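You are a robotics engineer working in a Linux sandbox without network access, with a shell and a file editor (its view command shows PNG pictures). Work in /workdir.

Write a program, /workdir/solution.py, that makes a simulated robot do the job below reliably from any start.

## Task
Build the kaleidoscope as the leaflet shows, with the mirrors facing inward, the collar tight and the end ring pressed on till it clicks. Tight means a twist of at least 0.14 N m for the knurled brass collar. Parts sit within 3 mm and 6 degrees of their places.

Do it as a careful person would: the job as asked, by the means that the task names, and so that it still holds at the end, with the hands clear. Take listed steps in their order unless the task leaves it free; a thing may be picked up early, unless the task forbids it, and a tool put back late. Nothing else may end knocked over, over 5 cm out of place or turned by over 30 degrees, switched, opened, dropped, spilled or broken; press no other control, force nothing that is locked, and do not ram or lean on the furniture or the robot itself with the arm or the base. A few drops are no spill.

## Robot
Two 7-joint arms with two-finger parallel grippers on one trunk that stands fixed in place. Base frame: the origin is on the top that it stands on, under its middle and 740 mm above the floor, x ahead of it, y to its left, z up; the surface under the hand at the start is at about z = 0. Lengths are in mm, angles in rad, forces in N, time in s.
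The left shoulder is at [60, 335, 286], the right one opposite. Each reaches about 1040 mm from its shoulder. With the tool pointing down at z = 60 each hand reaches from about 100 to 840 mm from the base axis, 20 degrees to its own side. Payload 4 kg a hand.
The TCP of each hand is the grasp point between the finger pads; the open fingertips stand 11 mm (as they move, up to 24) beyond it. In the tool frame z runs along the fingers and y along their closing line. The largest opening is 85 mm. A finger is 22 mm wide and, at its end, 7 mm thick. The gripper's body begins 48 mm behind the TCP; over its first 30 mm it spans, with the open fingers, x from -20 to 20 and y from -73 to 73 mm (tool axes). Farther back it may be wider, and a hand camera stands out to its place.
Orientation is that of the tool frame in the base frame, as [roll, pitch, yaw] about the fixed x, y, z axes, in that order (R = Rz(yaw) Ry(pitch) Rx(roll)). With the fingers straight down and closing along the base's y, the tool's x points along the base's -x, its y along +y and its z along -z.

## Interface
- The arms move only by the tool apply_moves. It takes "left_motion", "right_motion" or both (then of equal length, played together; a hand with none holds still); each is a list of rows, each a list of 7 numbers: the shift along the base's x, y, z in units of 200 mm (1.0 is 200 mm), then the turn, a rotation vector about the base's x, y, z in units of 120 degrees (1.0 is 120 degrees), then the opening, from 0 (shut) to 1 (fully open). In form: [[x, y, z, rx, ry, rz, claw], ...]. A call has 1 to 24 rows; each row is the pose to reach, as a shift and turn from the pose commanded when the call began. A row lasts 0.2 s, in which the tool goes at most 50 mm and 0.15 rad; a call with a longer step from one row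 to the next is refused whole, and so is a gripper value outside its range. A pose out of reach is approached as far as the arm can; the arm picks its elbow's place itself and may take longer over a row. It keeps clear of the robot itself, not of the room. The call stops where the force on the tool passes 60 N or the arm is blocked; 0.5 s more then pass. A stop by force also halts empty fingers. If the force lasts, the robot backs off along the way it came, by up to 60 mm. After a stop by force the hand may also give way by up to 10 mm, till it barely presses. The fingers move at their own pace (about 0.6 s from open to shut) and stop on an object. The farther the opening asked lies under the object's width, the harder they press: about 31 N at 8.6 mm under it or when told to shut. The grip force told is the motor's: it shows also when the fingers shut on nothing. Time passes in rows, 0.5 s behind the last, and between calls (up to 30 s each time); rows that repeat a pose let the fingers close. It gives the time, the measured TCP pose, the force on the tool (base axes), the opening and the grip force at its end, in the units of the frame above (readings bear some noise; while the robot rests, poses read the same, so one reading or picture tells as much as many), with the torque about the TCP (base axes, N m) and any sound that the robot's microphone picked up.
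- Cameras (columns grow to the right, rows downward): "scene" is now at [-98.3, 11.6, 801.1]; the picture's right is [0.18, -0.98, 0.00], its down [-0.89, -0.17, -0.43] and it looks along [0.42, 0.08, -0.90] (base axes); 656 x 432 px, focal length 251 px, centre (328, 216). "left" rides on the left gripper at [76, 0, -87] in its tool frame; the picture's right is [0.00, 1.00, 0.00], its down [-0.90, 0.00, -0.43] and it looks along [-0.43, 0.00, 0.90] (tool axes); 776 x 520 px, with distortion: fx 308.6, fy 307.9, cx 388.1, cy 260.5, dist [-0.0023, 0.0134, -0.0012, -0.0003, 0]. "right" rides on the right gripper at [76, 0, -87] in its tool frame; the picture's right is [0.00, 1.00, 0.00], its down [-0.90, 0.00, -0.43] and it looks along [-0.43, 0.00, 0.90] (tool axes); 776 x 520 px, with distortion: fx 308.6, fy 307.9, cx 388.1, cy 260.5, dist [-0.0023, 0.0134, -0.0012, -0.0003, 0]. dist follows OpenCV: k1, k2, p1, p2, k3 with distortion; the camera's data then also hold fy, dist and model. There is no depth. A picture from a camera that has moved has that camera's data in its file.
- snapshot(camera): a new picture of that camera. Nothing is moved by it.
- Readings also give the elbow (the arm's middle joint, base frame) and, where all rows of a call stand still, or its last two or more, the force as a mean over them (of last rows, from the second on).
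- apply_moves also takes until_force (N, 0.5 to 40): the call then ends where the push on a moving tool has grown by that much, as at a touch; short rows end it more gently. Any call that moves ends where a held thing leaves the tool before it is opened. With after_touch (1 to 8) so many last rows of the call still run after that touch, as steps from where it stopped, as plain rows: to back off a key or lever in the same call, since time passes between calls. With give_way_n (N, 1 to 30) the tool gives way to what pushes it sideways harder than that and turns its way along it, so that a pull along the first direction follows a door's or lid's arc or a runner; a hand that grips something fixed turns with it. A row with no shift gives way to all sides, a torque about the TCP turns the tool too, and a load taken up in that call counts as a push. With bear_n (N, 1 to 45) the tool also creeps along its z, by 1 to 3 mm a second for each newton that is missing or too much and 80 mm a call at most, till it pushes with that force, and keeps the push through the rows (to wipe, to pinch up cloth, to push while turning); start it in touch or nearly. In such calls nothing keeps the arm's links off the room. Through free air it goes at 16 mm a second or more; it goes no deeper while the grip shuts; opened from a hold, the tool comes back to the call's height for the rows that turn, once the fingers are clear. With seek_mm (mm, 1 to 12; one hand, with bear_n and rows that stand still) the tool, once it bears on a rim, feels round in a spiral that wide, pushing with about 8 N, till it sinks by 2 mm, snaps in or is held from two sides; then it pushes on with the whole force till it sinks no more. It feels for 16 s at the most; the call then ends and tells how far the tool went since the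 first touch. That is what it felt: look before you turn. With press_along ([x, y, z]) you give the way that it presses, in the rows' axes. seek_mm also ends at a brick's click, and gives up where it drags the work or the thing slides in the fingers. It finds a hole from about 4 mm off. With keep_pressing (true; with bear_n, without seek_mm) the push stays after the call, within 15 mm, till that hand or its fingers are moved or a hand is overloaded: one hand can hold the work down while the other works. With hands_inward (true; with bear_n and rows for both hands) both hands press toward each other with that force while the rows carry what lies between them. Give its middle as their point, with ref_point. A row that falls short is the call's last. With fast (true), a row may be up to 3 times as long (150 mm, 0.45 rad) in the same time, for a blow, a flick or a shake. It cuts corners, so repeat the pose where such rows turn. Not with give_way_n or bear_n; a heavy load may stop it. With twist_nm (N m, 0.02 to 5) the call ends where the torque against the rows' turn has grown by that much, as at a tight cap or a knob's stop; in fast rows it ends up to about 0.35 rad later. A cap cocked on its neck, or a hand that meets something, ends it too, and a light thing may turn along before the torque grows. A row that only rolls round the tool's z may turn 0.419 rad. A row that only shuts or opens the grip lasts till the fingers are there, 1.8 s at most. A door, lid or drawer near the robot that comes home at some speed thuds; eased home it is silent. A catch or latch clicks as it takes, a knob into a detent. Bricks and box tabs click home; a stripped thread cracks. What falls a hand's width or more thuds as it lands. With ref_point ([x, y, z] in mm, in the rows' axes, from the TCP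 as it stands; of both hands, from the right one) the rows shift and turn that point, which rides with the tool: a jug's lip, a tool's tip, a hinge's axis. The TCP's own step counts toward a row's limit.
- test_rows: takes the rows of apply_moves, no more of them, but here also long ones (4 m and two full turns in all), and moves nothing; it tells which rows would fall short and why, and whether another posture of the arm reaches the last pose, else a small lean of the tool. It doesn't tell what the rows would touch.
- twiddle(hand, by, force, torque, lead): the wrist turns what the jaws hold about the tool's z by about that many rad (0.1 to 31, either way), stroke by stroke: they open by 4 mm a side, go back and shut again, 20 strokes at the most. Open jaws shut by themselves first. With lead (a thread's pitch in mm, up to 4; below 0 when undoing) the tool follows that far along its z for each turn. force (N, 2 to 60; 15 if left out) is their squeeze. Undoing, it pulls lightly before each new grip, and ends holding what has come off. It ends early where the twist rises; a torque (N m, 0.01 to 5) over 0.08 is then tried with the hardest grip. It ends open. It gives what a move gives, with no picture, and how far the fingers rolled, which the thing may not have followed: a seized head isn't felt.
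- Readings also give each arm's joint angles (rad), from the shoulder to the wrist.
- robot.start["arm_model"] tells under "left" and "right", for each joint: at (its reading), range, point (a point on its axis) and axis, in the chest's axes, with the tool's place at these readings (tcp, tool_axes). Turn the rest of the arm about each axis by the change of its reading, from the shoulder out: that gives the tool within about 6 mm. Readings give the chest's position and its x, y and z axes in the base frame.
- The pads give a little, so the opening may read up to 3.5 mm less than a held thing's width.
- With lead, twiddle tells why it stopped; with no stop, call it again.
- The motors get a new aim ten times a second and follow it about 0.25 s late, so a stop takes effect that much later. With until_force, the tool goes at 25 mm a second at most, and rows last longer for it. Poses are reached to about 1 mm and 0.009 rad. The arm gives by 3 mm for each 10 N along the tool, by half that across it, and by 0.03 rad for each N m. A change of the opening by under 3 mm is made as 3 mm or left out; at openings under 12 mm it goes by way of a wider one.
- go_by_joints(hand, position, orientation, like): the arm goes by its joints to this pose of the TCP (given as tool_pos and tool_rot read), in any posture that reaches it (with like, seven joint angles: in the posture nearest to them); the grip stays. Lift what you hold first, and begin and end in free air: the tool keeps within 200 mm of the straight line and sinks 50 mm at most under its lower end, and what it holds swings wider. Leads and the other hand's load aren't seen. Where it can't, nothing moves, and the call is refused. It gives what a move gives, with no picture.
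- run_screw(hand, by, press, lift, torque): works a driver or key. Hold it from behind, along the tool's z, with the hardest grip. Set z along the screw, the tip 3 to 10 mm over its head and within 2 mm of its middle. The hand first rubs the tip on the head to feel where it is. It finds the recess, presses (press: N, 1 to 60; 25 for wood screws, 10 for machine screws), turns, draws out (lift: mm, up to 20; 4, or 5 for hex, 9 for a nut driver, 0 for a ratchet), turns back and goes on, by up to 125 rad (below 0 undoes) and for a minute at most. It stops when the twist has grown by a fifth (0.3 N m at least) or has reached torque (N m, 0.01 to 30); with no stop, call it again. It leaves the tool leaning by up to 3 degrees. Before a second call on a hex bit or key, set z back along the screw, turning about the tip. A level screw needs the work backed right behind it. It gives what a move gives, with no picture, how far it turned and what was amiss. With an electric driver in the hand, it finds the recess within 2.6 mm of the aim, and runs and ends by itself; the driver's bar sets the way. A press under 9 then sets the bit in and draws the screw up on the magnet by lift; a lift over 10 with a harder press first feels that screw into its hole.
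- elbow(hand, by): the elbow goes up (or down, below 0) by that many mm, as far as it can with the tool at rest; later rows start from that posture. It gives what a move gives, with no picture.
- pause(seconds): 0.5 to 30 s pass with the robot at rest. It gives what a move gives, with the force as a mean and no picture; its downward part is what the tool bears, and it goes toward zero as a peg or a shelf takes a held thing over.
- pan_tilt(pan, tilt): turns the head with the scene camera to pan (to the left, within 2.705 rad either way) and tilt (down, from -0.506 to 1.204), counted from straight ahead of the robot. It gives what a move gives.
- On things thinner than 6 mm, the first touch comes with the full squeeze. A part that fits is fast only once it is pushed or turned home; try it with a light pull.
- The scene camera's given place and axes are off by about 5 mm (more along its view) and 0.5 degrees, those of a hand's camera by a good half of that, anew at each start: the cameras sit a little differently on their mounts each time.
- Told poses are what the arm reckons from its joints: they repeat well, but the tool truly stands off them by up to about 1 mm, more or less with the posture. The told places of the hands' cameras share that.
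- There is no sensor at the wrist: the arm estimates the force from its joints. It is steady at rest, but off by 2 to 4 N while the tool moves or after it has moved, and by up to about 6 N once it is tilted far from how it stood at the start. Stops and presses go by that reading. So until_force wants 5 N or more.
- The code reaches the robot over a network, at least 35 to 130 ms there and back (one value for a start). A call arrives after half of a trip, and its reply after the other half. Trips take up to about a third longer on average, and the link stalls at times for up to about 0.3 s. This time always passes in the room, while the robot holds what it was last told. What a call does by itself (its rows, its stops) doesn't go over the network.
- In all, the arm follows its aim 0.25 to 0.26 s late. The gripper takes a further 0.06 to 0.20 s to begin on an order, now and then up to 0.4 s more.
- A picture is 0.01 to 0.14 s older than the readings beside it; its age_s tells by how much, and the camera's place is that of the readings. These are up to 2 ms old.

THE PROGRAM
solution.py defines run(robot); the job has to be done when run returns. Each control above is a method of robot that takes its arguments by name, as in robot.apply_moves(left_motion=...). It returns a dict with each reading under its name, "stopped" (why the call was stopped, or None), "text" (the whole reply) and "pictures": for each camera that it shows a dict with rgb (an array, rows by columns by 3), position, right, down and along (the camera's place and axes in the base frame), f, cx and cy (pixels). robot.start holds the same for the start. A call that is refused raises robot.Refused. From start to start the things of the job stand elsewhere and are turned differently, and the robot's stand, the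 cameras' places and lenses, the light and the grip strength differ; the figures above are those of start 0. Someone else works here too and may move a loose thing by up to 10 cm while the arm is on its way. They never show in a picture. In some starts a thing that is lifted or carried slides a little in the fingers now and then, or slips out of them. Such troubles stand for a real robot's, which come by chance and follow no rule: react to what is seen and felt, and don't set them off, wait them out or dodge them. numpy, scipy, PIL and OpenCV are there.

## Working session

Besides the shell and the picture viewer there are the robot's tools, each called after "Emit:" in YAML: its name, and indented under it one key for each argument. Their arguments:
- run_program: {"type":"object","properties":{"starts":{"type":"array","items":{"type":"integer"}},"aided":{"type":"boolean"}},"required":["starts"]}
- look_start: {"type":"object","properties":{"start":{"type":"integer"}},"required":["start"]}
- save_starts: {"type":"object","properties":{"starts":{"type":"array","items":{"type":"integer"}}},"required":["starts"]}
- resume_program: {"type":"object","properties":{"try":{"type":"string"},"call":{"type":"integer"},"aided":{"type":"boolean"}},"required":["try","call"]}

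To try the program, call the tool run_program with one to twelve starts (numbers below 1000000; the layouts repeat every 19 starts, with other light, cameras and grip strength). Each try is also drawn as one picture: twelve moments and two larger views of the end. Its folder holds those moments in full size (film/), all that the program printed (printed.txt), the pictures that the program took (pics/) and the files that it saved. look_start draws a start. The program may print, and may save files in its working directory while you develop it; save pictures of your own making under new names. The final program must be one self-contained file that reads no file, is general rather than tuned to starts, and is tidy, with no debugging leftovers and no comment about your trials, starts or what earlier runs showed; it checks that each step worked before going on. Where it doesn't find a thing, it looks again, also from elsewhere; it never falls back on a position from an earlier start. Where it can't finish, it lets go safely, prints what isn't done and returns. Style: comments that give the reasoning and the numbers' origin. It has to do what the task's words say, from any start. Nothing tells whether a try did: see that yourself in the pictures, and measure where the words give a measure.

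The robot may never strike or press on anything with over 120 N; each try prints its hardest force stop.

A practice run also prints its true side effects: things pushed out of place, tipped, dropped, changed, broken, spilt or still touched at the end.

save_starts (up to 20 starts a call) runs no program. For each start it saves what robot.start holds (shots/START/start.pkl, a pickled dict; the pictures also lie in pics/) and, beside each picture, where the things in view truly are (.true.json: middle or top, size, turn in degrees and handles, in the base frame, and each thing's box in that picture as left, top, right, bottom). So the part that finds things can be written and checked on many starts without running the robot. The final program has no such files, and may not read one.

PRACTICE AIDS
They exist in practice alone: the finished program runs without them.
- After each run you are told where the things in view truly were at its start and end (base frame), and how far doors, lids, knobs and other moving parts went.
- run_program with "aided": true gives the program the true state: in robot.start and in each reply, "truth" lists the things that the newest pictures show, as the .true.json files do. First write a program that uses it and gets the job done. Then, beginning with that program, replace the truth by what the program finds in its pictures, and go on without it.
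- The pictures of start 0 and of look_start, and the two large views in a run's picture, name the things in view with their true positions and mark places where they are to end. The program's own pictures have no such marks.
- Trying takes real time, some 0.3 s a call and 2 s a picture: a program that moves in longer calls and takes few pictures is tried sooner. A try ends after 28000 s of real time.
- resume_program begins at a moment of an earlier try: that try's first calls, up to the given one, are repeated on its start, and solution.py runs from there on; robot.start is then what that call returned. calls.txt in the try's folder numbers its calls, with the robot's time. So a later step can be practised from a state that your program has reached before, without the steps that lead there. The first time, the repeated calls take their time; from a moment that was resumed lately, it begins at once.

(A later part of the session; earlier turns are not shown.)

```bash
cd /workdir; cat src/40_space.py src/50_fit.py
```

```text
def gap_to_posts(balls, posts):
    """Smallest gap between balls (x, y, z, radius) and upright cylinders (x, y, radius, top) on the table."""
    posts = np.array(posts, float)
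    out = np.linalg.norm(balls[:, None, :2] - posts[:, :2], axis=2) - posts[:, 2]
    over = balls[:, 2:3] - posts[:, 3]
    return np.min(np.hypot(np.maximum(out, 0), np.maximum(over, 0)) + np.minimum(np.maximum(out, over), 0) - balls[:, 3:])


def gap_between(balls, others):
    return np.min(np.linalg.norm(balls[:, None, :3] - others[:, :3], axis=2) - balls[:, 3:] - others[:, 3])


class Space:
    """What stands where, and moves that keep clear of it. The robot itself does not know the room."""

    ENOUGH = 25.0  # a gap beyond this is no better: it covers the errors of the ball model

    def __init__(self, rig, origin, yaw):
        self.rig = rig
        self.origin, self.yaw = np.array([*origin[:2], 0.0]), yaw
        # Things on the board as upright cylinders: x, y, radius, top.
        self.posts = {"socket": (0, 0, 50, 50), "barrel": (0, 0, 29, RIM_Z)}
        for y in RACK_YS:
            self.posts["rack", y] = (RACK_X, y, 25, RACK_TOP)
            self.posts["mirror", y] = (RACK_X, y, MIRROR_HALF, MIRROR_TOP)
        for part in ROUND_PARTS:
            self.note(part, self.to_base(*part.home))
        # The head's pole leans back from the base origin to the scene camera.
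        head = np.array(rig.robot.start["pictures"]["scene"]["position"], float)
        pole = np.linspace(0, 1, 20)[:, None] * [-100, 0, head[2]]
        self.pole = np.c_[pole, np.where(pole[:, 2] < 100, 50, 30)]

    def to_base(self, x, y, z):
        return self.origin + turn(self.yaw) @ [x, y, z]

    def to_board(self, point):
        return (point - self.origin) @ turn(self.yaw)

    def note(self, part, bottom):
        self.posts[part.name] = (*self.to_board(bottom)[:2], part.width / 2, bottom[2] + part.height)

    def gaps(self, arm, pose, opening, swivel=0.0, at=()):
        """Gaps to each kind of obstacle, the other arm last. `at` names the things the fingers are to work on."""
        hand, links = arm.balls(pose, opening, swivel)
        both = np.vstack([hand, links])
        other = self.rig.other(arm)
        local = np.c_[self.to_board(both[:, :3]), both[:, 3]]
        x, y, z, r = local.T
        return np.array([
            arm.reach(*pose),
            gap_to_posts(local, [post for name, post in self.posts.items() if name not in at]),
            # A part may lie where it has not been seen, so all but the fingers stay 30 mm over the board.
            np.min((z - r)[r > 5 * bool(at)]) - (BOARD_TOP + 10),
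            # The leaflet leans back by 30 degrees, 265 mm high, from just behind the board.
            np.min(np.maximum((BOARD_X[1] + 20 - x) * 0.866 + z * 0.5, z - 265) - r),
            # The table stands in a corner; the wall behind the leaflet has shelves from 655 mm up.
            np.min(np.min([495 - x, y + 845, np.hypot(np.maximum(275 - x, 0), np.maximum(655 - z, 0))], 0) - r),
            gap_between(both, self.pole),
            gap_to_posts(hand, [(*a.shoulder[:2], 47, a.shoulder[2] + 50) for a in (arm, other)]),
            gap_between(both, np.vstack(other.balls(other.pose, other.opening, other.swivel))[:-1]),
        ])

    def strain(self, arm, poses, opening, at=(), alone=False):
        """How awkward these poses are: 0 with ample room all round, infinite where one is impossible.

        With `alone` the other arm is taken to have left.
        """
        rolls = np.array([arm.roll(*pose) for pose in poses])
        spare = arm.roll_limit - np.abs(rolls).max()  # degrees, counted like a gap
        if min(spare, *(arm.reach(*pose) for pose in poses)) < 2:
            return np.inf
        gaps = np.min([self.gaps(arm, pose, opening, at=at) for pose in poses], 0)
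        # The other arm can be sent away, so it never costs more than a gap of 5 mm would.
        gaps = np.array([spare, *gaps[:-1], self.ENOUGH if alone else max(gaps[-1], 5)])
        if gaps.min() < 2:
            return np.inf
        return np.sum(np.maximum(self.ENOUGH - gaps, 0) ** 2) / 10 + 0.05 * abs(rolls[0] - arm.roll(*arm.pose))

    def tightest(self, arm, poses):
        """The smallest gap on a path; coming no nearer to a thing than at the path's ends costs nothing."""
        swivel = arm.swivel
        gaps = np.array([self.gaps(arm, pose, arm.opening, swivel) for pose in [arm.pose] + poses])
        least, ends = gaps.min(0), np.minimum(gaps[0], gaps[-1])
        return np.min(np.where(least > ends - 2, self.ENOUGH, least))

    @staticmethod
    def routes(arm, goal):
        """Lists of stops to the goal, the simplest first: straight, over an arch, round the foot, round a side."""
        (p0, az0, tilt0), (p1, az1, tilt1) = arm.pose, goal
        heights = sorted({max(p0[2], p1[2], h) for h in (0, 240, 305)})
        yield [goal]
        side = unit(azimuth(p1 - p0) + 90)
        for aside in (0, 70, -70):
            for rise, fall in ((0, 1), (0.35, 1), (0, 0.65), (0.35, 0.65)):
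                for z in heights:
                    a, b = (np.array([*(p0 + share * (p1 - p0) + aside * side)[:2], z]) for share in (rise, fall))
                    yield [(a, az0, tilt0), (b, az1, tilt1), goal]
                    yield [(a, az0, tilt0), (a, az1, tilt1), (b, az1, tilt1), goal]
                    yield [(a, az0, tilt0), (b, az0, tilt0), (b, az1, tilt1), goal]
            if aside == 0:
                swing = wrap(azimuth(p1 - arm.shoulder) - azimuth(p0 - arm.shoulder))
                arc = arm.arc(swing, 280, max(p0[2], p1[2], 240))
                yield arc + [goal]
                yield arc + [(arc[-1][0], az1, tilt1), goal]

    def plan(self, arm, goal):
        best_gap, best = -np.inf, None
        for stops in self.routes(arm, goal):
            poses = arm.path(stops)
            gap = min(self.tightest(arm, poses), self.ENOUGH)
            if gap > best_gap + 2:
                best_gap, best = gap, poses
            if best_gap > self.ENOUGH - 5:
                break
        return best_gap, best

    def travel(self, arm, goal, onward=()):
        """Takes the hand to `goal` through free air. `onward` are poses that it will go to from there."""
        self.make_way(arm, [goal, *onward])
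        gap, poses = self.plan(arm, goal)
        if gap < 8 and self.make_way(arm, poses + list(onward)):
            gap, poses = self.plan(arm, goal)
        if gap < 2:
            raise Trouble(f"the {arm.name} hand has no free way")
        arm.follow(poses)
        if np.linalg.norm(arm.place - goal[0]) > 6 or abs(wrap(arm.az - goal[1])) > 3:
            raise Trouble(f"the {arm.name} hand fell short of its goal")

    def make_way(self, worker, poses, wanted=12.0):
        """Swings the other arm aside if it is nearer than `wanted` to the worker at these poses; tells if it did.

        It stays at its height: raising a resting arm can bring its forearm against the shelves.
        """
        arm = self.rig.other(worker)
        needed = np.vstack([np.vstack(worker.balls(pose, worker.opening, 0.0)) for pose in poses])
        swivel = arm.swivel

        def gaps(pose):
            # The lower half of the upper arm stays where it is, whichever way the arm swings.
            return np.array([gap_between(ball[None], needed) for ball in np.vstack(arm.balls(pose, arm.opening, swivel))[:-3]])

        def crowding(pose):
            return np.sum(np.maximum(80 - gaps(pose), 0) ** 2) / 100

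        if gaps(arm.pose).min() > wanted:
            return False
        arcs = [(swing, arm.arc(swing, radius, arm.place[2])) for swing in range(-105, 106, 15) for radius in (250, 330, 410)]
        now = crowding(arm.pose)
        for cost, _, arc in sorted((crowding(arc[-1]) + 0.5 * abs(swing), n, arc) for n, (swing, arc) in enumerate(arcs)):
            if cost > 0.8 * now:
                break
            path = arm.path(arc)
            room = np.array([self.gaps(arm, pose, arm.opening, swivel) for pose in [arm.pose] + path])
            if (room.min(0) > np.minimum(room[0] - 2, 15)).all():
                arm.follow(path)
                return True
        return False

def outline(edges, view, bottom, axis=UP, n=72):
    """For each edge of a thing standing at `bottom`: (points, outward normals, the edge)."""
    first = np.cross(axis, [1.0, 0, 0])
    first /= np.linalg.norm(first)
    a = np.arange(n)[:, None] * 2 * np.pi / n
    normals = np.cos(a) * first + np.sin(a) * np.cross(axis, first)
    arcs = []
    for edge in edges:
        points = bottom + edge.height * axis + edge.radius * normals
        sight = view.place - points
        facing = (normals * sight).sum(1) / np.linalg.norm(sight, axis=1)
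        keep = {"all": facing < 2, "near": facing > 0.03, "far": facing < 0.02}[edge.arc]
        if keep.sum() > 2:
            arcs.append((points[keep], normals[keep], edge))
    return arcs


def contrast(change, sense):
    return np.linalg.norm(change, axis=-1) if sense is None else change @ np.array(sense, np.float32)


def find_edges(view, points, normals, span, sense):
    """For each point, how far along its normal (within span) the sharpest colour step lies, and its slope."""
    t = np.arange(-span - 0.5, span + 0.501, 0.1)
    profile = view.colours(points[:, None] + normals[:, None] * t[:, None])
    slope = contrast(gaussian_filter1d(profile, 3, axis=1, order=1, mode="nearest") * 10, sense)
    k, i = np.argmax(slope[:, 5:-5], 1) + 5, np.arange(len(points))
    a, b, c = slope[i, k - 1], slope[i, k], slope[i, k + 1]
    peak = (b >= a) & (b >= c) & view.shows(points)
    return t[k] + 0.1 * np.clip(0.5 * (a - c) / np.minimum(a - 2 * b + c, -1e-6), -1, 1), b * peak


def best_shift(view, arcs, shifts):
    """(score, shift) at which the arcs lie best on colour steps. No single strong step counts for much."""
    scores = []
    for points, normals, edge in arcs:
        at = points[::2] + shifts[:, None]
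        step = contrast(view.colours(at + 0.7 * normals[::2]) - view.colours(at - 0.7 * normals[::2]), edge.sense)
        scores.append(step / (np.abs(step) + 20))
    total = np.hstack(scores).mean(1)
    return total.max(), shifts[np.argmax(total)]


def robust_solve(design, values, weight, scale=0.2):
    """Least squares that lets go of outliers step by step; returns the solution and the residuals."""
    w = weight
    for s in (2, 1, 0.5, 0.3, scale, scale):
        x = np.linalg.lstsq(design * w[:, None], values * w, rcond=None)[0]
        residual = values - design @ x
        w = weight / np.sqrt(1 + (residual / s) ** 4)
    return x, residual


class Sighting(NamedTuple):
    bottom: np.ndarray  # middle of the thing's bottom
    quality: float  # share of its outline that was found where it belongs
    growth: float  # how much larger its radii look than they are
    rays: np.ndarray  # camera rays to the outline points found
    circles: np.ndarray  # radius and height of the edge that each of them lies on


def fit_round(view, edges, guess, search=3.0):
    """Finds an upright round thing at a known height, within `search` mm of the guess."""
    bottom = np.array(guess, float)
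    grid = np.arange(-search, search + 0.1, 0.5 if search < 12 else 1.0)
    arcs = outline(edges, view, bottom)
    bottom += best_shift(view, arcs, level_grid((0, 0), 0, grid, grid, 0).reshape(-1, 3))[1]
    for span in (1.2, 0.9):
        arcs = outline(edges, view, bottom)
        points, normals = (np.vstack([arc[k] for arc in arcs]) for k in (0, 1))
        offset, slope = np.hstack([find_edges(view, p, n, span, edge.sense) for p, n, edge in arcs])
        weight = np.clip(slope / 10 - 0.3, 0, 1)
        x, residual = robust_solve(np.c_[normals[:, :2], np.ones(len(points))], offset, weight)
        bottom[:2] += x[:2]
    good = (np.abs(residual) < 0.35) & (weight > 0.2)
    circles = np.array([edge[:2] for p, _, edge in arcs for _ in p])
    return Sighting(bottom, good.mean(), x[2], view.rays(points + normals * offset[:, None])[good], circles[good])


def fit_held(view, part, bottom, tool):
    """Pose of a round part in the fingers: (quality, middle of its bottom, its axis).

    The pads fix it sideways; it can slide in their plane and pivot about the closing line.
    """
    across = tool[:, 1]
    ahead = np.cross(across, UP)
    pivot = bottom + part.pinch * UP

    def pose(x):
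        axis = Rotation.from_rotvec(across * x[3]).apply(UP)
        return pivot + x[0] * ahead + x[1] * across + x[2] * UP - part.pinch * axis, axis

    def arcs(x):
        # What lies behind the part may have any colour; the pads hide its sides.
        for points, normals, edge in outline(part.edges, view, *pose(x)):
            free = np.abs((points - pivot) @ across) < part.width / 2 - 3
            yield points[free], normals[free], edge._replace(sense=None)

    slides = (np.arange(-7, 7.1, 0.5)[:, None, None] * ahead + np.arange(-9, 2.1, 1)[:, None] * UP).reshape(-1, 3)
    tries = [(*best_shift(view, list(arcs([0, 0, 0, a])), slides), a) for a in np.radians(np.arange(-16, 17, 4))]
    _, slide, angle = max(tries, key=lambda t: t[0] - 0.1 * abs(t[2]))
    x = np.array([slide @ ahead, 0, slide[2], angle])
    for span in (1.2, 0.9):
        seen, total = [], 0
        for points, normals, edge in arcs(x):
            offset, slope = find_edges(view, points, normals, span, None)
            seen.append((edge, (points + normals * offset[:, None] - view.place)[slope > 5]))
            total += len(points)

        def misfit(x):
            base, axis = pose(x)
            errors = []
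            for edge, rays in seen:
                middle = base + edge.height * axis - view.place
                errors.append(np.linalg.norm(rays * (middle @ axis / (rays @ axis))[:, None] - middle, axis=1) - edge.radius)
            # A weak pull towards "not moved" settles what the outline leaves open.
            return np.concatenate(errors + [x * [0.03, 0.1, 0.03, 1.0]])

        x = least_squares(misfit, x, loss="cauchy", f_scale=0.2, x_scale=[1, 1, 1, 0.03]).x
    return (np.abs(misfit(x)[:-4]) < 0.4).sum() / total, *pose(x)


def calibrate(views, sightings):
    """The camera's true mount, the thing's place and the fit's spread, from views of one round thing.

    The told mount is off by some 3 mm and 5 mrad, which is also the pull that holds the fit to it.
    """
    bottom = np.median([seen.bottom for seen in sightings], 0)

    def misfit(x):
        errors = []
        for view, seen in zip(views, sightings):
            points = view.remount(x[:6]).on_level(seen.rays, bottom[2] + seen.circles[:, 1:])
            errors.append(np.linalg.norm(points[:, :2] - x[6:8], axis=1) - seen.circles[:, 0] - x[8])
        return np.concatenate(errors + [x[:3] / 3, x[3:6] / 0.005])

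    x = least_squares(misfit, [0] * 6 + [*bottom[:2], 0], x_scale=[1] * 3 + [0.01] * 3 + [1] * 3).x
    return x[:6], np.array([*x[6:8], bottom[2]]), np.std(misfit(x)[:-6])
```

```bash
cd /workdir; cat src/55_spot.py
```

```text
def ramp(x, low, high):
    return np.clip((x - low) / (high - low), 0, 1)


def mat_colour(view, space):
    """The colour of the board's grey mat in this picture: the reference for light and colour cast."""
    points = level_grid(space.origin, space.yaw, np.arange(-50, 121, 10.0), np.arange(-270, 271, 10.0), BOARD_TOP)
    colours = view.colours(points)[view.shows(points)]
    return np.median(colours if len(colours) > 30 else view.rgb.reshape(-1, 3), 0)


def shades(colours, mat):
    """How much (0..1) each colour is of each shade that the parts have."""
    r, g, b = np.moveaxis(logs(colours * (mat.mean() / mat)) - logs(mat.mean()), -1, 0)
    light, vivid = (r + g + b) / 3, np.max([r, g, b], 0) - np.min([r, g, b], 0)
    named = {
        "brass": ramp((r + g) / 2 - b, 0.5, 0.85) * ramp(r - g, 0.7, 0.5),
        "red": ramp(r - np.maximum(g, b), 0.4, 0.7),
        "white": ramp(light, 0.45, 0.75) * ramp(vivid, 0.32, 0.2),
        "glass": ramp(g - r, 0.01, 0.07) * ramp(g - b, 0.0, 0.04) * ramp(light, -0.2, 0.1),
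        "blue": ramp(b - r, 0.2, 0.45),
        "dark": ramp(light, -0.1, -0.4),
        "grey": ramp(vivid, 0.4, 0.2),
        "chips": ramp(vivid, 0.3, 0.6) * ramp(light, -0.2, 0.2),
    }
    return {**named, **{"not " + name: 1 - value for name, value in named.items()}}


def spot(view, part, space):
    """Finds a round part anywhere in this picture by its colours, then by its outline; None if it is not there.

    A part lies on its post, on the board or on the table in front of the leaflet; each has its height.
    """
    cell = 2.0
    xs, ys = np.arange(-200, 181, cell), np.arange(-420, 421, cell)
    x, y = np.meshgrid(xs, ys, indexing="ij")
    on_board = (BOARD_X[0] < x) & (x < BOARD_X[1]) & (BOARD_Y[0] < y) & (y < BOARD_Y[1])
    levels = [(BOARD_TOP, on_board), (0.0, ~on_board & (x < 150))]
    if part.home[2] > BOARD_TOP:
        levels.append((part.home[2], np.hypot(x - part.home[0], y - part.home[1]) < 14))
    mat = mat_colour(view, space)
    radius = np.hypot(*np.meshgrid(*[np.arange(-32, 33, cell)] * 2))
    found = []
    for z, allowed in levels:
        grid = level_grid(space.origin, space.yaw, xs, ys, z + 0.85 * part.height)
        shade, shown, score = shades(view.colours(grid), mat), view.shows(grid), 1
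        for inner, outer, name in part.marks:
            ring = ((inner <= radius) & (radius <= outer)).astype(np.float32)
            score = score * np.maximum(cv2.filter2D((shade[name] * shown).astype(np.float32), -1, ring / ring.sum()), 0)
        score = cv2.GaussianBlur(score, (0, 0), 1) ** (1 / len(part.marks)) * allowed
        for _ in range(3):
            best = np.unravel_index(np.argmax(score), score.shape)
            if score[best] < 0.4:
                break
            seen = fit_round(view, part.edges, [*grid[best][:2], z], search=6)
            found.append((seen.quality - 0.3 * abs(seen.growth), seen))
            score[np.hypot(x - x[best], y - y[best]) < 25] = 0
    rank, seen = max(found, key=lambda f: f[0], default=(0, None))
    return seen if rank > 0.48 else None


def slot_direction(views, rim):
    """Azimuth (modulo 120) from the barrel's axis to a slot: dark slots in front of grey back walls."""
    along = np.arange(-12, 12.1, 1.5)[:, None]

    def walls(az, distance):
        normals = np.repeat(unit(az + np.array([0, 120, 240])), len(along), 0)
        return rim + distance * normals + np.tile(along, (3, 1)) * np.cross(UP, normals), normals

    def step(az):
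        return sum(np.diff(logs(view.colours(np.stack([walls(az, d)[0] for d in (11.5, 14.7)]))), axis=0).mean()
                   for view in views)

    az = max(np.arange(0, 120, 2.0), key=step)
    for span in (1.2, 0.8):
        points, normals = walls(az, SLOT_RADIUS + 1.8)
        offset, slope = np.hstack([find_edges(view, points, normals, span, LIGHTER) for view in views])
        design = np.tile(np.c_[np.tile(along, (3, 1)), np.repeat(np.eye(3), len(along), 0)], (len(views), 1))
        x, _ = robust_solve(design, offset, np.clip(slope / np.percentile(slope, 70), 0, 1))
        az -= np.degrees(x[0])
    return az


def line_end(view, corner, along, across, reach):
    """The end of a strip's green glass edge that runs `along` to about `corner`, or None.

    It is sought in the plane of `along` and `across`, within `reach` (mm) each way.
    """
    cell = 0.5
    steps, sides = np.arange(-reach[0] - 20, reach[0] + 5.1, cell), np.arange(-reach[1] - 3, reach[1] + 3.1, cell)
    grid = corner + steps[:, None, None] * along + sides[:, None] * across
    green = cv2.blur(contrast(view.colours(grid), GREEN), (3, 3)) * view.shows(grid)
    # Greener than 3 mm to either side, over the 20 mm before the end and not over the 5 mm after it.
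    ridge = np.cumsum(np.clip(green[:, 6:-6] - np.maximum(green[:, :-12], green[:, 12:]), 0, 20), 0)
    score = (ridge[40:-10] - ridge[:-50]) / 40 - (ridge[50:] - ridge[40:-10]) / 10
    i, j = np.unravel_index(np.argmax(score), score.shape)
    if score[i, j] < 5:
        return None
    end, back = grid[i + 40, j + 6], np.arange(2, 18.0)
    for span in (1.2, 0.7):
        line = end - back[:, None] * along
        left, right = (find_edges(view, line + s * 1.4 * across, np.tile(s * across, (len(line), 1)), span, None)[0]
                       for s in (1, -1))
        end = end + across * robust_solve(np.c_[back ** 0, back], (left - right) / 2, np.ones(len(line)))[0][0]
    for span, sense in ((2.0, np.negative(GREEN)), (0.9, None)):
        tip = end + np.linspace(-0.6, 0.6, 5)[:, None] * across
        end = end + along * np.mean(find_edges(view, tip, np.tile(along, (5, 1)), span, sense)[0])
    return end


def find_strip(view, guess, az, reach):
    """Middle of the top of an upright strip that runs along az, away from the camera; or None.

    Only its far end is used: at the near end the green top runs on into the green side.
    """
    end = line_end(view, guess + MIRROR_HALF * unit(az), unit(az), unit(az + 90), reach)
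    return None if end is None else end - MIRROR_HALF * unit(az)


def shows_blue(view, top, az, mat):
    """Whether the face that this view shows of an upright strip is its blue back."""
    face = top + np.linspace(-8, 8, 5)[:, None, None] * unit(az) - np.linspace(20, 70, 8)[:, None] * UP
    return shades(view.colours(face), mat)["blue"].mean() > 0.5


def strip_in_hand(view, place, tool, top):
    """The middle of the held strip's foot (tool axes) and its lean, or None. `top` is its top as gripped.

    The camera sees the strip edge-on, as a line from its far upper corner to its near lower corner.
    The upper one tells how far it has slid down, the lower one then how it hangs.
    """
    x, y, z = tool.T
    upper = line_end(view, place + tool @ top - MIRROR_HALF * x, -x, y, (14, 1.5))
    if upper is None:
        return None
    eye, sight = (view.place - place) @ tool, (upper - view.place) @ tool
    top = np.array([top[0], 0, eye[2] + sight[2] * (top[0] - MIRROR_HALF - eye[0]) / sight[0]])
    lower = line_end(view, place + tool @ (top + [MIRROR_HALF, 0, MIRROR_LENGTH]), x, y, (25, 3))
    if lower is None:
        return None
    # The corner lies on its line of sight, as far from the top's middle as the strip's size says.
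    sight = (lower - view.place) @ tool / np.linalg.norm(lower - view.place)
    out = (top - eye) @ sight
    corner = eye + sight * (out + np.sqrt(out ** 2 - np.sum((top - eye) ** 2) + MIRROR_LENGTH ** 2 + MIRROR_HALF ** 2))
    lean = np.arctan2(corner[0] - top[0], corner[2] - top[2]) - np.arctan2(MIRROR_HALF, MIRROR_LENGTH)
    return corner - MIRROR_HALF * np.array([np.cos(lean), 0, -np.sin(lean)]), np.degrees(lean)
```

```bash
cd /workdir; cat src/60_job.py; cat src/95_dev.py; cat dev/build.sh
```

```text
def grip_point(part, tilt):
    """The point between the pads (tool axes) at which a round part is pinched by a tool tilted so far.

    On a tilted hand it lies towards the 22 mm wide finger's lower corner, so that enough pad is under it.
    """
    x, t = min(7.0, tilt / 2), np.radians(tilt)
    return np.array([x, 0, fingertip(part.width) - (part.depth - (11 - x) * np.sin(t)) / np.cos(t)])


def holding(point, place, az, tilt):
    """The tool pose that has `point` (tool axes) at `place`."""
    return place - tool_axes(az, tilt) @ point, az, tilt


def overlook(point, place, az, tilt):
    """From 45 mm ahead and 25 mm above that, the camera sees the barrel's top past what is held."""
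    return holding(point, place + 45 * unit(az) + 25 * UP, az, tilt)


class Plan(NamedTuple):
    cost: float
    arm: Arm
    tilt: float
    pick: float  # azimuth at the pick
    put: float  # azimuth at the barrel


class Job:
    """The leaflet's steps, each checked before the next."""

    def __init__(self, robot):
        self.rig = Rig(robot)
        self.space = None
        self.arm = None  # the arm at work
        self.stack = RIM, RIM_Z  # outline of the last thing on the barrel, and the height that it counts from
        self.slots = []  # azimuths of the barrel's empty slots
        self.way_back = None  # where the thing in the hand was taken, and how far it was lifted

    # Finding one's way about

    def find_bench(self):
        picture = self.rig.robot.start["pictures"]["scene"]
        for pan in (0.0, 0.7, -0.7, 1.4, -1.4, None):
            origin, yaw, score = find_board(View(picture))
            # The board's whole outline is worth 1.5, the barrel 0.5; the arms hide some of the outline.
            if score > 1.1:
                self.space = Space(self.rig, origin, yaw)
                return
            if pan is not None:
                self.rig.call("pan_tilt", pan=pan, tilt=1.1)
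                picture = self.rig.call("snapshot", camera="scene")["pictures"]["scene"]
        raise Trouble("the board with the barrel is not in sight")

    @property
    def stack_top(self):
        return self.space.posts["barrel"][3]

    def grow_stack(self, top):
        self.space.posts["barrel"] = (*self.space.posts["barrel"][:3], max(top, self.stack_top))

    def easiest(self, arm, poses_at, opening, at):
        """(strain, azimuth) of the least awkward way to take the poses that `poses_at` gives for an azimuth."""
        return min((self.space.strain(arm, poses_at(az), opening, at, arm is not self.arm), az)
                   for az in self.space.yaw + np.arange(0, 360, 15))

    def look_at(self, target, ahead, left, below, roll=None):
        """A picture of `target` from the easiest side, or from as near to that roll of the wrist as is easy."""
        arm = self.arm
        poses = [viewpoint(target, az, tilt, ahead + below * np.tan(np.radians(tilt)), left, below)
                 for tilt in (0, 12, 24) for az in range(0, 360, 15)]
        costs = [self.space.strain(arm, [pose], arm.opening) + pose[2]
                 + (0 if roll is None else 0.3 * abs(arm.roll(*pose) - roll)) for pose in poses]
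        if np.isinf(min(costs)):
            return None
        self.space.travel(arm, poses[np.argmin(costs)])
        return arm.look()

    def take_over(self, arm):
        """Makes this arm the one at work, with the other one well away from the barrel."""
        self.withdraw()
        self.arm = arm
        self.space.make_way(arm, [(self.space.to_base(0, 0, z), az, 0) for z in (180, 290) for az in range(0, 360, 90)], 50)
        if arm.mount is None:
            self.calibrate()

    def withdraw(self):
        """Lifts the working hand clear of all that stands on the board; a far-reaching arm also draws in."""
        arm = self.arm
        if arm:
            out = (arm.place - arm.shoulder) * [1, 1, 0]
            arm.shift(max(0.0, 230 - arm.place[2]) * UP)
            arm.shift(max(0.0, 290 - arm.place[2]) * UP - out * max(0.0, 1 - 520 / np.linalg.norm(out)))

    def calibrate(self):
        """Finds the hand camera's true mount, and the barrel's axis, from views of the barrel's top.

        Views from opposite sides tell the camera's offset, views from two heights its lean.
        """
        arm, space, (edges, z) = self.arm, self.space, self.stack
        arm.opening = 85.0
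        side = 110 if arm.roll(*arm.pose) > 0 else -110
        guess, search, views, sightings = space.to_base(0, 0, z), 40, [], []
        for ahead, left, below, roll in ((50, 0, 220, side), (15, 20, 130, side), (55, -45, 140, 0), (10, 45, 170, 0),
                                         (55, -20, 130, -side), (15, 25, 210, -side), (40, 0, 180, 0), (40, 0, 150, side)):
            view = self.look_at(guess + edges[0].height * UP, ahead, left, below, roll)
            seen = view and fit_round(view, edges, guess, search)
            # The reach and the gaps are reckoned for an upright elbow.
            if abs(arm.swivel) > 0.3 and space.gaps(arm, arm.pose, 85).min() > 10:
                self.rig.call("elbow", hand=arm.name, by=250)
            if seen and seen.quality > 0.6:
                guess, search = seen.bottom, 8
                space.origin[:2] = guess[:2]
                views.append(view)
                sightings.append(seen)
            if len(views) == 6:
                break
        if len(views) < 5:
            raise Trouble("the barrel's top could not be made out")
        arm.mount, centre, spread = calibrate(views, sightings)
        if spread > 0.5:
            raise Trouble("the views of the barrel do not agree")
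        space.origin[:2] = centre[:2]
        if edges is RIM:
            slot = slot_direction(views, centre)
            self.slots = [slot, slot + 120, slot + 240]
            # The barrel's hexagonal foot keys it to the board, so its slots also give the board's exact yaw.
            space.yaw += np.clip((slot - space.yaw + 30) % 60 - 30, -3, 3)

    def barrel_axis(self, view):
        """The barrel's axis as this view has it: the arm's own error differs by up to 1 mm between postures."""
        edges, z = self.stack
        seen = fit_round(view, edges, self.space.to_base(0, 0, z))
        return seen.bottom * [1, 1, 0] if seen.quality > 0.5 else self.space.origin

    def attempt(self, step, *arguments):
        for _ in range(4):
            try:
                return step(*arguments)
            except Miss as miss:
                why = miss
                self.arm.shift(max(0.0, 230 - self.arm.place[2]) * UP)
        raise Trouble(why)

    # The mirrors

    def plan_mirror(self, arm, y, top, back, slots):
        """How to take the strip at `top` to one of these slots so that its back, now facing `back`, faces out."""
        space, plans = self.space, []
        point = np.array([0, 0, fingertip(3) - MIRROR_GRIP])
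        foot = point + MIRROR_LENGTH * UP
        for side in (90, -90):
            grasp = holding(point, top, back + side, 0)
            cost = space.strain(arm, [grasp, moved(grasp, 140 * UP), self.beside(top, back, back + side)], 25,
                                [("mirror", y), ("rack", y)], arm is not self.arm)
            for slot in slots:
                mouth = space.to_base(0, 0, RIM_Z) + SLOT_RADIUS * unit(slot)
                poses = [holding(point, mouth + 25 * UP, slot + side, 0), holding(foot, mouth + 20 * UP, slot + side, 0)]
                strain = space.strain(arm, poses, 14, ["barrel"], arm is not self.arm)
                plans.append((Plan(cost + strain, arm, 0, back + side, slot + side), slot))
        return min(plans, key=lambda plan: plan[0].cost)

    @staticmethod
    def beside(top, back, az):
        """A viewpoint along a strip in the rack, far enough to one side to show that side's colour."""
        return viewpoint(top + 30 * unit(back), az, 0, 60, 0, 150)

    def choose_arm(self):
        space = self.space

        def cost(arm):
            return sum(self.plan_mirror(arm, y, space.to_base(RACK_X, y, MIRROR_TOP), space.yaw, [space.yaw + slot])[0].cost
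                       for y, slot in zip(RACK_YS, (60, 180, 300)))

        self.take_over(min(self.rig.arms, key=lambda arm: (np.linalg.norm((arm.shoulder - space.origin)[:2]) < 190, cost(arm))))

    def take_mirror(self, y):
        """Lifts the strip at rack place y out; returns the plan, its slot and its top in tool axes."""
        arm, space = self.arm, self.space
        guess = space.to_base(RACK_X, y, MIRROR_TOP)
        arm.opening = 25.0
        for back in (space.yaw, space.yaw + 180):
            plan, slot = self.plan_mirror(arm, y, guess, back, self.slots)
            if np.isinf(plan.cost):
                continue
            space.travel(arm, self.beside(guess, back, plan.pick))
            view = arm.look()
            top = find_strip(view, guess, plan.pick, (15, 15))
            if top is not None and shows_blue(view, top, plan.pick, mat_colour(view, space)):
                break
        else:
            raise Miss("no strip with a blue back is within reach in the rack")
        point = np.array([0, 0, fingertip(3) - MIRROR_GRIP])
        grasp = holding(point, top, plan.pick, 0)
        space.travel(arm, moved(grasp, 25 * UP), [grasp, moved(grasp, 140 * UP)])
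        if arm.feel(grasp[0] - arm.place, 4, 6) and arm.place[2] > grasp[0][2] + 3:
            raise Miss("the fingers met something over the strip")
        arm.settle(point, top, (1.0, 0.7, 1.0))
        arm.grip(0)
        if not 1.5 < arm.width < 4:
            arm.grip(25)
            raise Miss("the fingers did not close on the strip")
        top = (top - arm.place) @ arm.axes * [1, 0, 1]
        arm.hold(np.array([[*top[:2], top[2] + z, MIRROR_HALF] for z in np.linspace(30, MIRROR_LENGTH - 10, 6)]))
        self.way_back = arm.pose, 140
        del space.posts["mirror", y]
        # Slowly till its foot has left the rack, then up till it hangs over the other strips.
        arm.rows([(z * UP, np.zeros(3)) for z in (5, 11, 18, 26, 35, 55, 85, 120, 150)])
        return plan, slot, top

    def enter_slot(self, plan, slot, top):
        """Brings the held strip's foot into the slot's mouth, which leaves it about 0.4 mm to each side."""
        arm, space, az = self.arm, self.space, plan.put
        foot = top + MIRROR_LENGTH * UP
        for along, out in ((0, 0), (0, 0), (0, 0.4), (0, -0.4), (0.6, 0.2), (-0.6, 0.2), (0.6, -0.3), (-0.6, -0.3), (0, 0.8)):
            mouth = space.to_base(0, 0, RIM_Z) + SLOT_RADIUS * unit(slot)
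            # The strips already in stand 12 mm proud of the rim.
            space.travel(arm, holding(foot, mouth + 20 * UP, az, 0), [holding(top, mouth + 25 * UP, az, 0)])
            view = arm.look()
            seen = strip_in_hand(view, arm.place, arm.axes, top)
            if seen is None:
                continue
            foot, lean = seen
            tilt = lean if abs(lean) > 1 else 0
            mouth = self.barrel_axis(view) + RIM_Z * UP + (SLOT_AIM + out) * unit(slot) + along * unit(az)
            if tilt or np.linalg.norm((mouth - arm.where(foot))[:2]) > 2:
                arm.go(holding(foot, mouth + 17 * UP, az, tilt))
            arm.level(az, tilt)
            if not arm.feel(mouth + 2.5 * UP - arm.where(foot), 2):
                arm.settle(foot, mouth + 2 * UP, (0.35, 0.18, 0.8))
                arm.feel(-7 * UP, 0.6)
                if arm.where(foot)[2] < RIM_Z - 3:
                    return
            arm.shift(18 * UP)
        raise Trouble("the strip does not enter its slot")

    def fit_mirror(self, y):
        arm, space = self.arm, self.space
        plan, slot, top = self.take_mirror(y)
        self.enter_slot(plan, slot, top)
        # Down till the fingertips are level with the seated strips' tops; it slides the rest by itself.
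        for _ in range(3):
            rest = arm.place[2] - fingertip(3) - (MIRROR_SEATED + 0.5)
            if rest < 3 or not arm.feel(-rest * UP, 5, 7):
                break
        arm.let_go(14)
        self.slots.remove(slot)
        self.grow_stack(MIRROR_SEATED)
        seated = space.to_base(0, 0, MIRROR_SEATED) + SLOT_AIM * unit(slot)
        for _ in range(3):
            arm.shift(30 * UP)
            # From here each mm that it stands too high moves its far end by 0.7 mm in the picture.
            seen = find_strip(arm.look(), seated, plan.put, (12, 2))
            if seen is not None and np.linalg.norm(seen - seated) < 1.6:
                return
            arm.grip(0)
            arm.feel(seated + (fingertip(0) - 3) * UP - arm.place, 2, 8)
        raise Trouble("the strip does not sit in its slot")

    # The round parts

    def plan_part(self, part, bottom):
        """The arm, tilt and azimuths for a part. Its tilt holds from pick to put, so that the part stays level."""
        plans = []
        landing = self.space.to_base(0, 0, part.landing + part.pinch)
        clear = self.space.to_base(0, 0, max(self.stack_top, part.landing) + part.pinch)
        for arm in sorted(self.rig.arms, key=lambda arm: arm is not self.arm):
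            for tilt in range(0, 26, 5):
                # Upright is best, and a change of hands costs a camera's calibration.
                cost = tilt + 30 * (arm is not self.arm)
                if plans and cost > min(plan.cost for plan in plans):
                    break
                point = grip_point(part, tilt)
                pick = self.easiest(arm, lambda az: [holding(point, bottom + z * UP, az, tilt) for z in (part.pinch, part.pinch + HOVER)],
                                    part.width + 16, [part.name])
                put = self.easiest(arm, lambda az: [holding(point, landing, az, tilt), overlook(point, clear, az, tilt)],
                                   part.width + 10, ["barrel"])
                plans.append(Plan(cost + pick[0] + put[0], arm, tilt, pick[1], put[1]))
        plan = min(plans, key=lambda plan: plan.cost)
        if np.isinf(plan.cost):
            raise Trouble("neither hand has room to take it")
        return plan

    def search(self, part, near):
        """Looks about for a part that is not where it was thought to be, the nearest places first."""
        space = self.space
        self.arm.opening = 85.0
        places = [space.to_base(x, y, BOARD_TOP) for x in (-70, 60) for y in (-230, -90, 90, 230)]
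        for target, roll in [(near, 90), (near, -90)] + [(p, None) for p in sorted(places, key=lambda p: np.linalg.norm(p - near))]:
            view = self.look_at(np.array([*target[:2], BOARD_TOP]), 60, 0, 270, roll)
            seen = view and spot(view, part, space)
            if seen:
                return seen.bottom
        raise Trouble("it is nowhere in sight")

    def take_part(self, part):
        """Lifts a round part; returns the plan and the pinched point of its axis in tool axes."""
        space = self.space
        bottom = space.to_base(*space.posts[part.name][:2], space.posts[part.name][3] - part.height)
        for _ in range(6):
            plan = self.plan_part(part, bottom)
            if plan.arm is not self.arm:
                self.take_over(plan.arm)
                continue
            arm, point = self.arm, grip_point(part, plan.tilt)
            arm.opening = part.width + 16
            grasp = holding(point, bottom + part.pinch * UP, plan.pick, plan.tilt)
            space.travel(arm, moved(grasp, HOVER * UP), [grasp])
            # Someone may have moved it meanwhile, so it is only taken where the last look shows it.
            seen = spot(arm.look(), part, space)
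            expected, bottom = bottom, seen.bottom if seen else self.search(part, bottom)
            space.note(part, bottom)
            if seen and np.linalg.norm(bottom - expected) < 5:
                break
        else:
            raise Miss("it does not stay where it is seen")
        pinch = bottom + part.pinch * UP
        if arm.feel(pinch - arm.where(point), 5, 6) and arm.where(point)[2] > pinch[2] + 2:
            raise Miss("the fingers met something beside it")
        arm.settle(point, pinch, (0.8, 0.6, 0.4))
        arm.grip(0)
        if abs(arm.width - part.width) > 2.5:
            arm.grip(min(85, part.width + 16))
            raise Miss("the fingers did not close on it")
        rim = bottom + 5 * UP + (part.width / 2 - 5) * unit(np.arange(0, 360, 45))
        arm.hold(np.c_[(rim - arm.place) @ arm.axes, np.full(len(rim), 5.0)])
        self.way_back = arm.pose, HOVER
        point = (pinch - arm.place) @ arm.axes * [1, 0, 1]
        arm.rows([(z * UP, np.zeros(3)) for z in (6, 20, HOVER)])
        return plan, point

    def land_part(self, part, plan, point):
        """Lowers the held part on to the barrel till it rests; returns the barrel's axis."""
        arm, space, az, tilt = self.arm, self.space, plan.put, plan.tilt
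        clear = (max(self.stack_top, part.landing) + part.pinch) * UP
        for aside in (0, 0, 0.7 * unit(az), -0.7 * unit(az), 0.7 * unit(az + 90), -0.7 * unit(az + 90)):
            space.travel(arm, overlook(point, space.origin + clear, az, tilt), [holding(point, space.origin + clear, az, tilt)])
            view = arm.look()
            axis = self.barrel_axis(view)
            quality, bottom, upright = fit_held(view, part, arm.where(point) - part.pinch * UP, arm.axes)
            arm.go(holding(point, axis + clear + 12 * UP, az, tilt))
            arm.level(az, tilt)
            arm.settle(point, axis + aside + clear + 5 * UP, (0.25, 0.25, 0.8))
            # 8 N carry it over a chamfer; the arm gives 2.5 mm before the push is that large.
            arm.feel((part.landing + part.pinch - 5.5 - arm.where(point)[2]) * UP, 1, 8)
            if arm.where(point)[2] - part.pinch < part.landing + 2:
                return axis
            arm.shift(25 * UP)
        raise Trouble("it does not go on to the barrel")

    def check_seat(self, part, plan, axis):
        """Checks by its outline that the part lies in its place, with a second look from elsewhere if need be."""
        arm, seat = self.arm, axis + part.seat * UP
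        self.grow_stack(part.seat + part.height)
        del self.space.posts[part.name]
        arm.go(moved(arm.pose, 25 * UP), viewpoint(axis + self.stack_top * UP, arm.az, plan.tilt, 45 + 2 * plan.tilt, 0, 140))
        view = arm.look()
        for roll in (-np.sign(arm.roll(*arm.pose)) * 60, None):
            seen = view and fit_round(view, part.seated, seat, 4)
            if seen and seen.quality > 0.5 and np.linalg.norm(seen.bottom - seat) < 1.6:
                self.stack = part.seated, part.seat
                return
            view = roll and self.look_at(axis + self.stack_top * UP, 40, 0, 150, roll)
        raise Trouble("it does not lie in its place")

    def fit_part(self, part):
        plan, point = self.take_part(part)
        axis = self.land_part(part, plan, point)
        self.arm.let_go(part.width + 10)
        if part is COLLAR:
            self.tighten(axis)
        if part is RING:
            self.press_ring(axis)
        self.check_seat(part, plan, axis)

    def tighten(self, axis):
        """Screws the collar down, in strokes over the widest turn that the hand has room for."""
        arm, space = self.arm, self.space
        place = axis + (COLLAR.landing + COLLAR.pinch + grip_point(COLLAR, 0)[2]) * UP
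        facing = azimuth(place - arm.shoulder) + 180  # the azimuth at which the last joint is at zero
        rolls = np.arange(-140, 141, 10)
        strains = np.array([space.strain(arm, [(place, facing + roll, 0)], 72, ["barrel"]) for roll in rolls])
        # A stroke of up to 150 degrees goes straight forward; a longer one would first roll back.
        gain, first, last = max((rolls[j] - rolls[i] - 3 * strains[i:j + 1].max(), rolls[j], rolls[i])
                                for i in range(len(rolls)) for j in range(i + 3, min(i + 16, len(rolls))))
        if np.isinf(gain):
            raise Trouble("the hand has no room to turn it")
        space.make_way(arm, [(place, facing + roll, 0) for roll in range(last, first + 1, 10)])
        rolled, stops = 0.0, 0
        while stops < 2:
            # The thread is three turns long.
            if rolled > 5 * 2 * np.pi:
                raise Trouble("it turns without getting tight")
            arm.opening = COLLAR.width + 14
            arm.go((place - min(rolled / (2 * np.pi), 3) * PITCH * UP, facing + first, 0))
            reply = self.rig.call("twiddle", hand=arm.name, by=float(np.radians(first - last)), force=20,
                                  torque=TIGHT, lead=PITCH)
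            rolled += max(reply["fingers rolled"], 0.5)
            # One stop may be a knock or noise: it is tight when the next stroke meets the torque at once, too.
            stops = stops + 1 if "torque asked for" in (reply["stopped"] or "") else 0
            if stops == 2 and reply["fingers rolled"] > 0.6:
                stops = 1

    def press_ring(self, axis):
        """Presses the ring home with both fingertips on its top: held by its sides, it would slide in the grip."""
        arm, top = self.arm, axis + (RING.landing + RING.height) * UP
        # Opened by 45 mm, the 7 mm thick fingertips stand on the middle of its face.
        tip = np.array([0, 0, fingertip(45)])
        _, az = self.easiest(arm, lambda az: [holding(tip, top, az, 0)], 45, ["barrel"])
        arm.shift(28 * UP)
        arm.opening = 45.0
        self.space.travel(arm, holding(tip, top + 10 * UP, az, 0))
        arm.level(az, 0)
        arm.settle(tip, top + 5 * UP, (0.6, 0.6, 1.0))
        arm.feel(-11 * UP)
        # Arm and fingers give about 4 mm for each 10 N, so the push grows to 25, 35 and 45 N.
        clicked = any("heard:" in arm.shift(-depth * UP, 1)["text"] for depth in (10, 4, 4))
        arm.shift(15 * UP, 5)
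        if not clicked:
            raise Trouble("it does not click")

    # Ending

    def clear_away(self):
        """Puts back what is still in the hand and lifts the hand clear."""
        arm = self.arm
        if arm and len(arm.load):
            pose, lift = self.way_back
            self.withdraw()
            self.space.travel(arm, moved(pose, lift * UP))
            arm.feel(-lift * UP, 5)
            arm.let_go(arm.width + 14)
        self.withdraw()


def run(robot):
    job = Job(robot)
    steps = [("finding the board", job.find_bench), ("finding the barrel", job.choose_arm)]
    steps += [(f"mirror {n}", job.fit_mirror, y) for n, y in enumerate(RACK_YS, 1)]
    steps += [(part.name, job.fit_part, part) for part in ROUND_PARTS]
    for n, (name, *step) in enumerate(steps):
        try:
            job.attempt(*step)
        except (Trouble, robot.Refused) as trouble:
            print(f"Stopped at {name}: {trouble}. Not done: {', '.join(later[0] for later in steps[n:])}.")
            break
    else:
        print("The kaleidoscope is built.")
    try:
        job.clear_away()
    except (Trouble, robot.Refused) as trouble:
        print(f"The hand could not be taken clear: {trouble}.")


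# ---- dev logging ----
import time as _t
np.set_printoptions(precision=2, suppress=True, linewidth=200)
_N = [0]
def _wrap(owner, name, fmt):
    f = getattr(owner, name) if not isinstance(owner, dict) else owner[name]
    def g(*a, **k):
        t = _t.process_time()
        r = f(*a, **k)
        m = fmt(r, *a, **k)
        if m: print('   ', name, m, '[%.1fs]' % (_t.process_time() - t) if _t.process_time() - t > .5 else '')
        return r
    if isinstance(owner, dict): owner[name] = g
    else: setattr(owner, name, g)
_call = Rig.call
def _logcall(self, control, **a):
    r = _call(self, control, **a); _N[0] += 1
    h = a.get('hand') or a.get('camera') or ('left' if 'left_motion' in a else 'right')
    if control == 'snapshot': print('#%d snap %s' % (_N[0], h)); return r
    ex = ['TOUCH' if 'as much as was asked' in l else l[:150] for l in r['text'].split('\n') if not l.startswith(('left_', 'right_', 'chest', 'head', 'time_s', 'left joints', 'right joints'))]
    rows = a.get(h + '_motion')
    if rows and len(rows) == 3 and rows[1] == rows[2] and not ex: return r
    if h in ('left', 'right'):
        arm = self.arms[h == 'right']
        print('#%d %s t%.0f %s%s' % (_N[0], h[0].upper(), r['time_s'], control if control != 'apply_moves' else 'n%d' % len(rows), ' uf%g' % a['until_force'] if 'until_force' in a else ''),
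              arm.place.round(1), 'az%.1f tl%.1f roll%.0f q7 %.0f sw%.0f' % (arm.az, arm.tilt, arm.roll(*arm.pose), np.degrees(arm.read('joint angles')[6]), np.degrees(arm.swivel)),
              'F', r[h + '_force'], 'w', arm.width, *ex)
    return r
Rig.call = _logcall
_G = globals()
_s = lambda r: r and '%s q%.2f g%.2f' % (r.bottom, r.quality, r.growth)
_wrap(_G, 'find_board', lambda r, *a: str(r))
_wrap(_G, 'fit_round', lambda r, v, e, g, search=3: search != 6 and _s(r) + ' d %s' % (r.bottom - g)[:2])
_wrap(_G, 'spot', lambda r, v, p, s: p.name + ' ' + (_s(r) + ' board %s' % s.to_board(r.bottom) if r else 'NONE'))
_wrap(_G, 'calibrate', lambda r, *a: '%s %s %s %.2f' % (r[0][:3], r[0][3:] * 1000, r[1], r[2]))
_wrap(_G, 'slot_direction', lambda r, *a: '%.2f' % r)
_wrap(_G, 'find_strip', lambda r, v, g, az, _: 'NONE' if r is None else str((r - g) @ turn(az)))
_wrap(_G, 'shows_blue', lambda r, *a: str(r))
_wrap(_G, 'strip_in_hand', lambda r, v, p, t, top: 'top %s -> %s' % (top, r))
_wrap(_G, 'fit_held', lambda r, v, p, b, t: 'q%.2f d %s tilt %.1f' % (r[0], (r[1] - b) @ turn(azimuth(t[:, 1]) - 90), np.degrees(np.cross(UP, r[2]) @ t[:, 1])))
_wrap(Arm, 'settle', lambda r, a, p, g, t: '#%d err %s' % (_N[0], (a.where(p) - g) @ turn(a.az)))
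_wrap(Space, 'plan', lambda r, s, a, g: 'gap %.0f rows %d' % (r[0], len(r[1])) if r[0] < 20 else '')
_wrap(Space, 'make_way', lambda r, *a: 'MOVED' if r else '')
_wrap(Job, 'plan_part', lambda r, j, p, b: '%s cost %.0f %s tilt %d pick %.0f put %.0f' % (p.name, r.cost, r.arm.name, r.tilt, r.pick, r.put))
_wrap(Job, 'plan_mirror', lambda r, j, a, *_: '%s cost %.0f pick %.0f put %.0f slot %.0f' % (a.name, r[0].cost, r[0].pick, r[0].put, r[1]))
_wrap(Job, 'land_part', lambda r, j, p, pl, pt: 'bottom %.1f (landing %.1f)' % (j.arm.where(pt)[2] - p.pinch, p.landing))
_Miss = Miss.__init__
def _miss(self, *a): print('!!! MISS', *a); _Miss(self, *a)
Miss.__init__ = _miss
import pickle as _pk
_V = []
_look = Arm.look
def _look2(self):
    v = _look(self); v.tag = _N[0]
    _V.append(dict(kind='look', call=_N[0], arm=self.name, mount=self.mount, place=self.place, axes=self.axes, width=self.width))
    _pk.dump(_V, open('vision.pkl', 'wb'))
    return v
Arm.look = _look2
def _keep(name):
    f = _G[name]
    def g(view, *a, **k):
        _V.append(dict(kind=name, call=getattr(view, 'tag', 0), args=[x.name if isinstance(x, Part) else (x.origin.copy(), x.yaw) if isinstance(x, Space) else [tuple(e) for e in x] if isinstance(x, tuple) and isinstance(x[0], Edge) else np.copy(x) for x in a]))
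        _pk.dump(_V, open('vision.pkl', 'wb'))
        return f(view, *a, **k)
    _G[name] = g
for _n in ('fit_held', 'strip_in_hand', 'spot', 'fit_round', 'find_strip'): _keep(_n)
#!/bin/sh
# build.sh [final]
cd /workdir
if [ "$1" = final ]; then cat src/[0-8]*.py > solution.py; else cat src/[0-9]*.py > solution.py; fi
python3 -m py_compile solution.py && wc -l solution.py; rm -rf __pycache__
```

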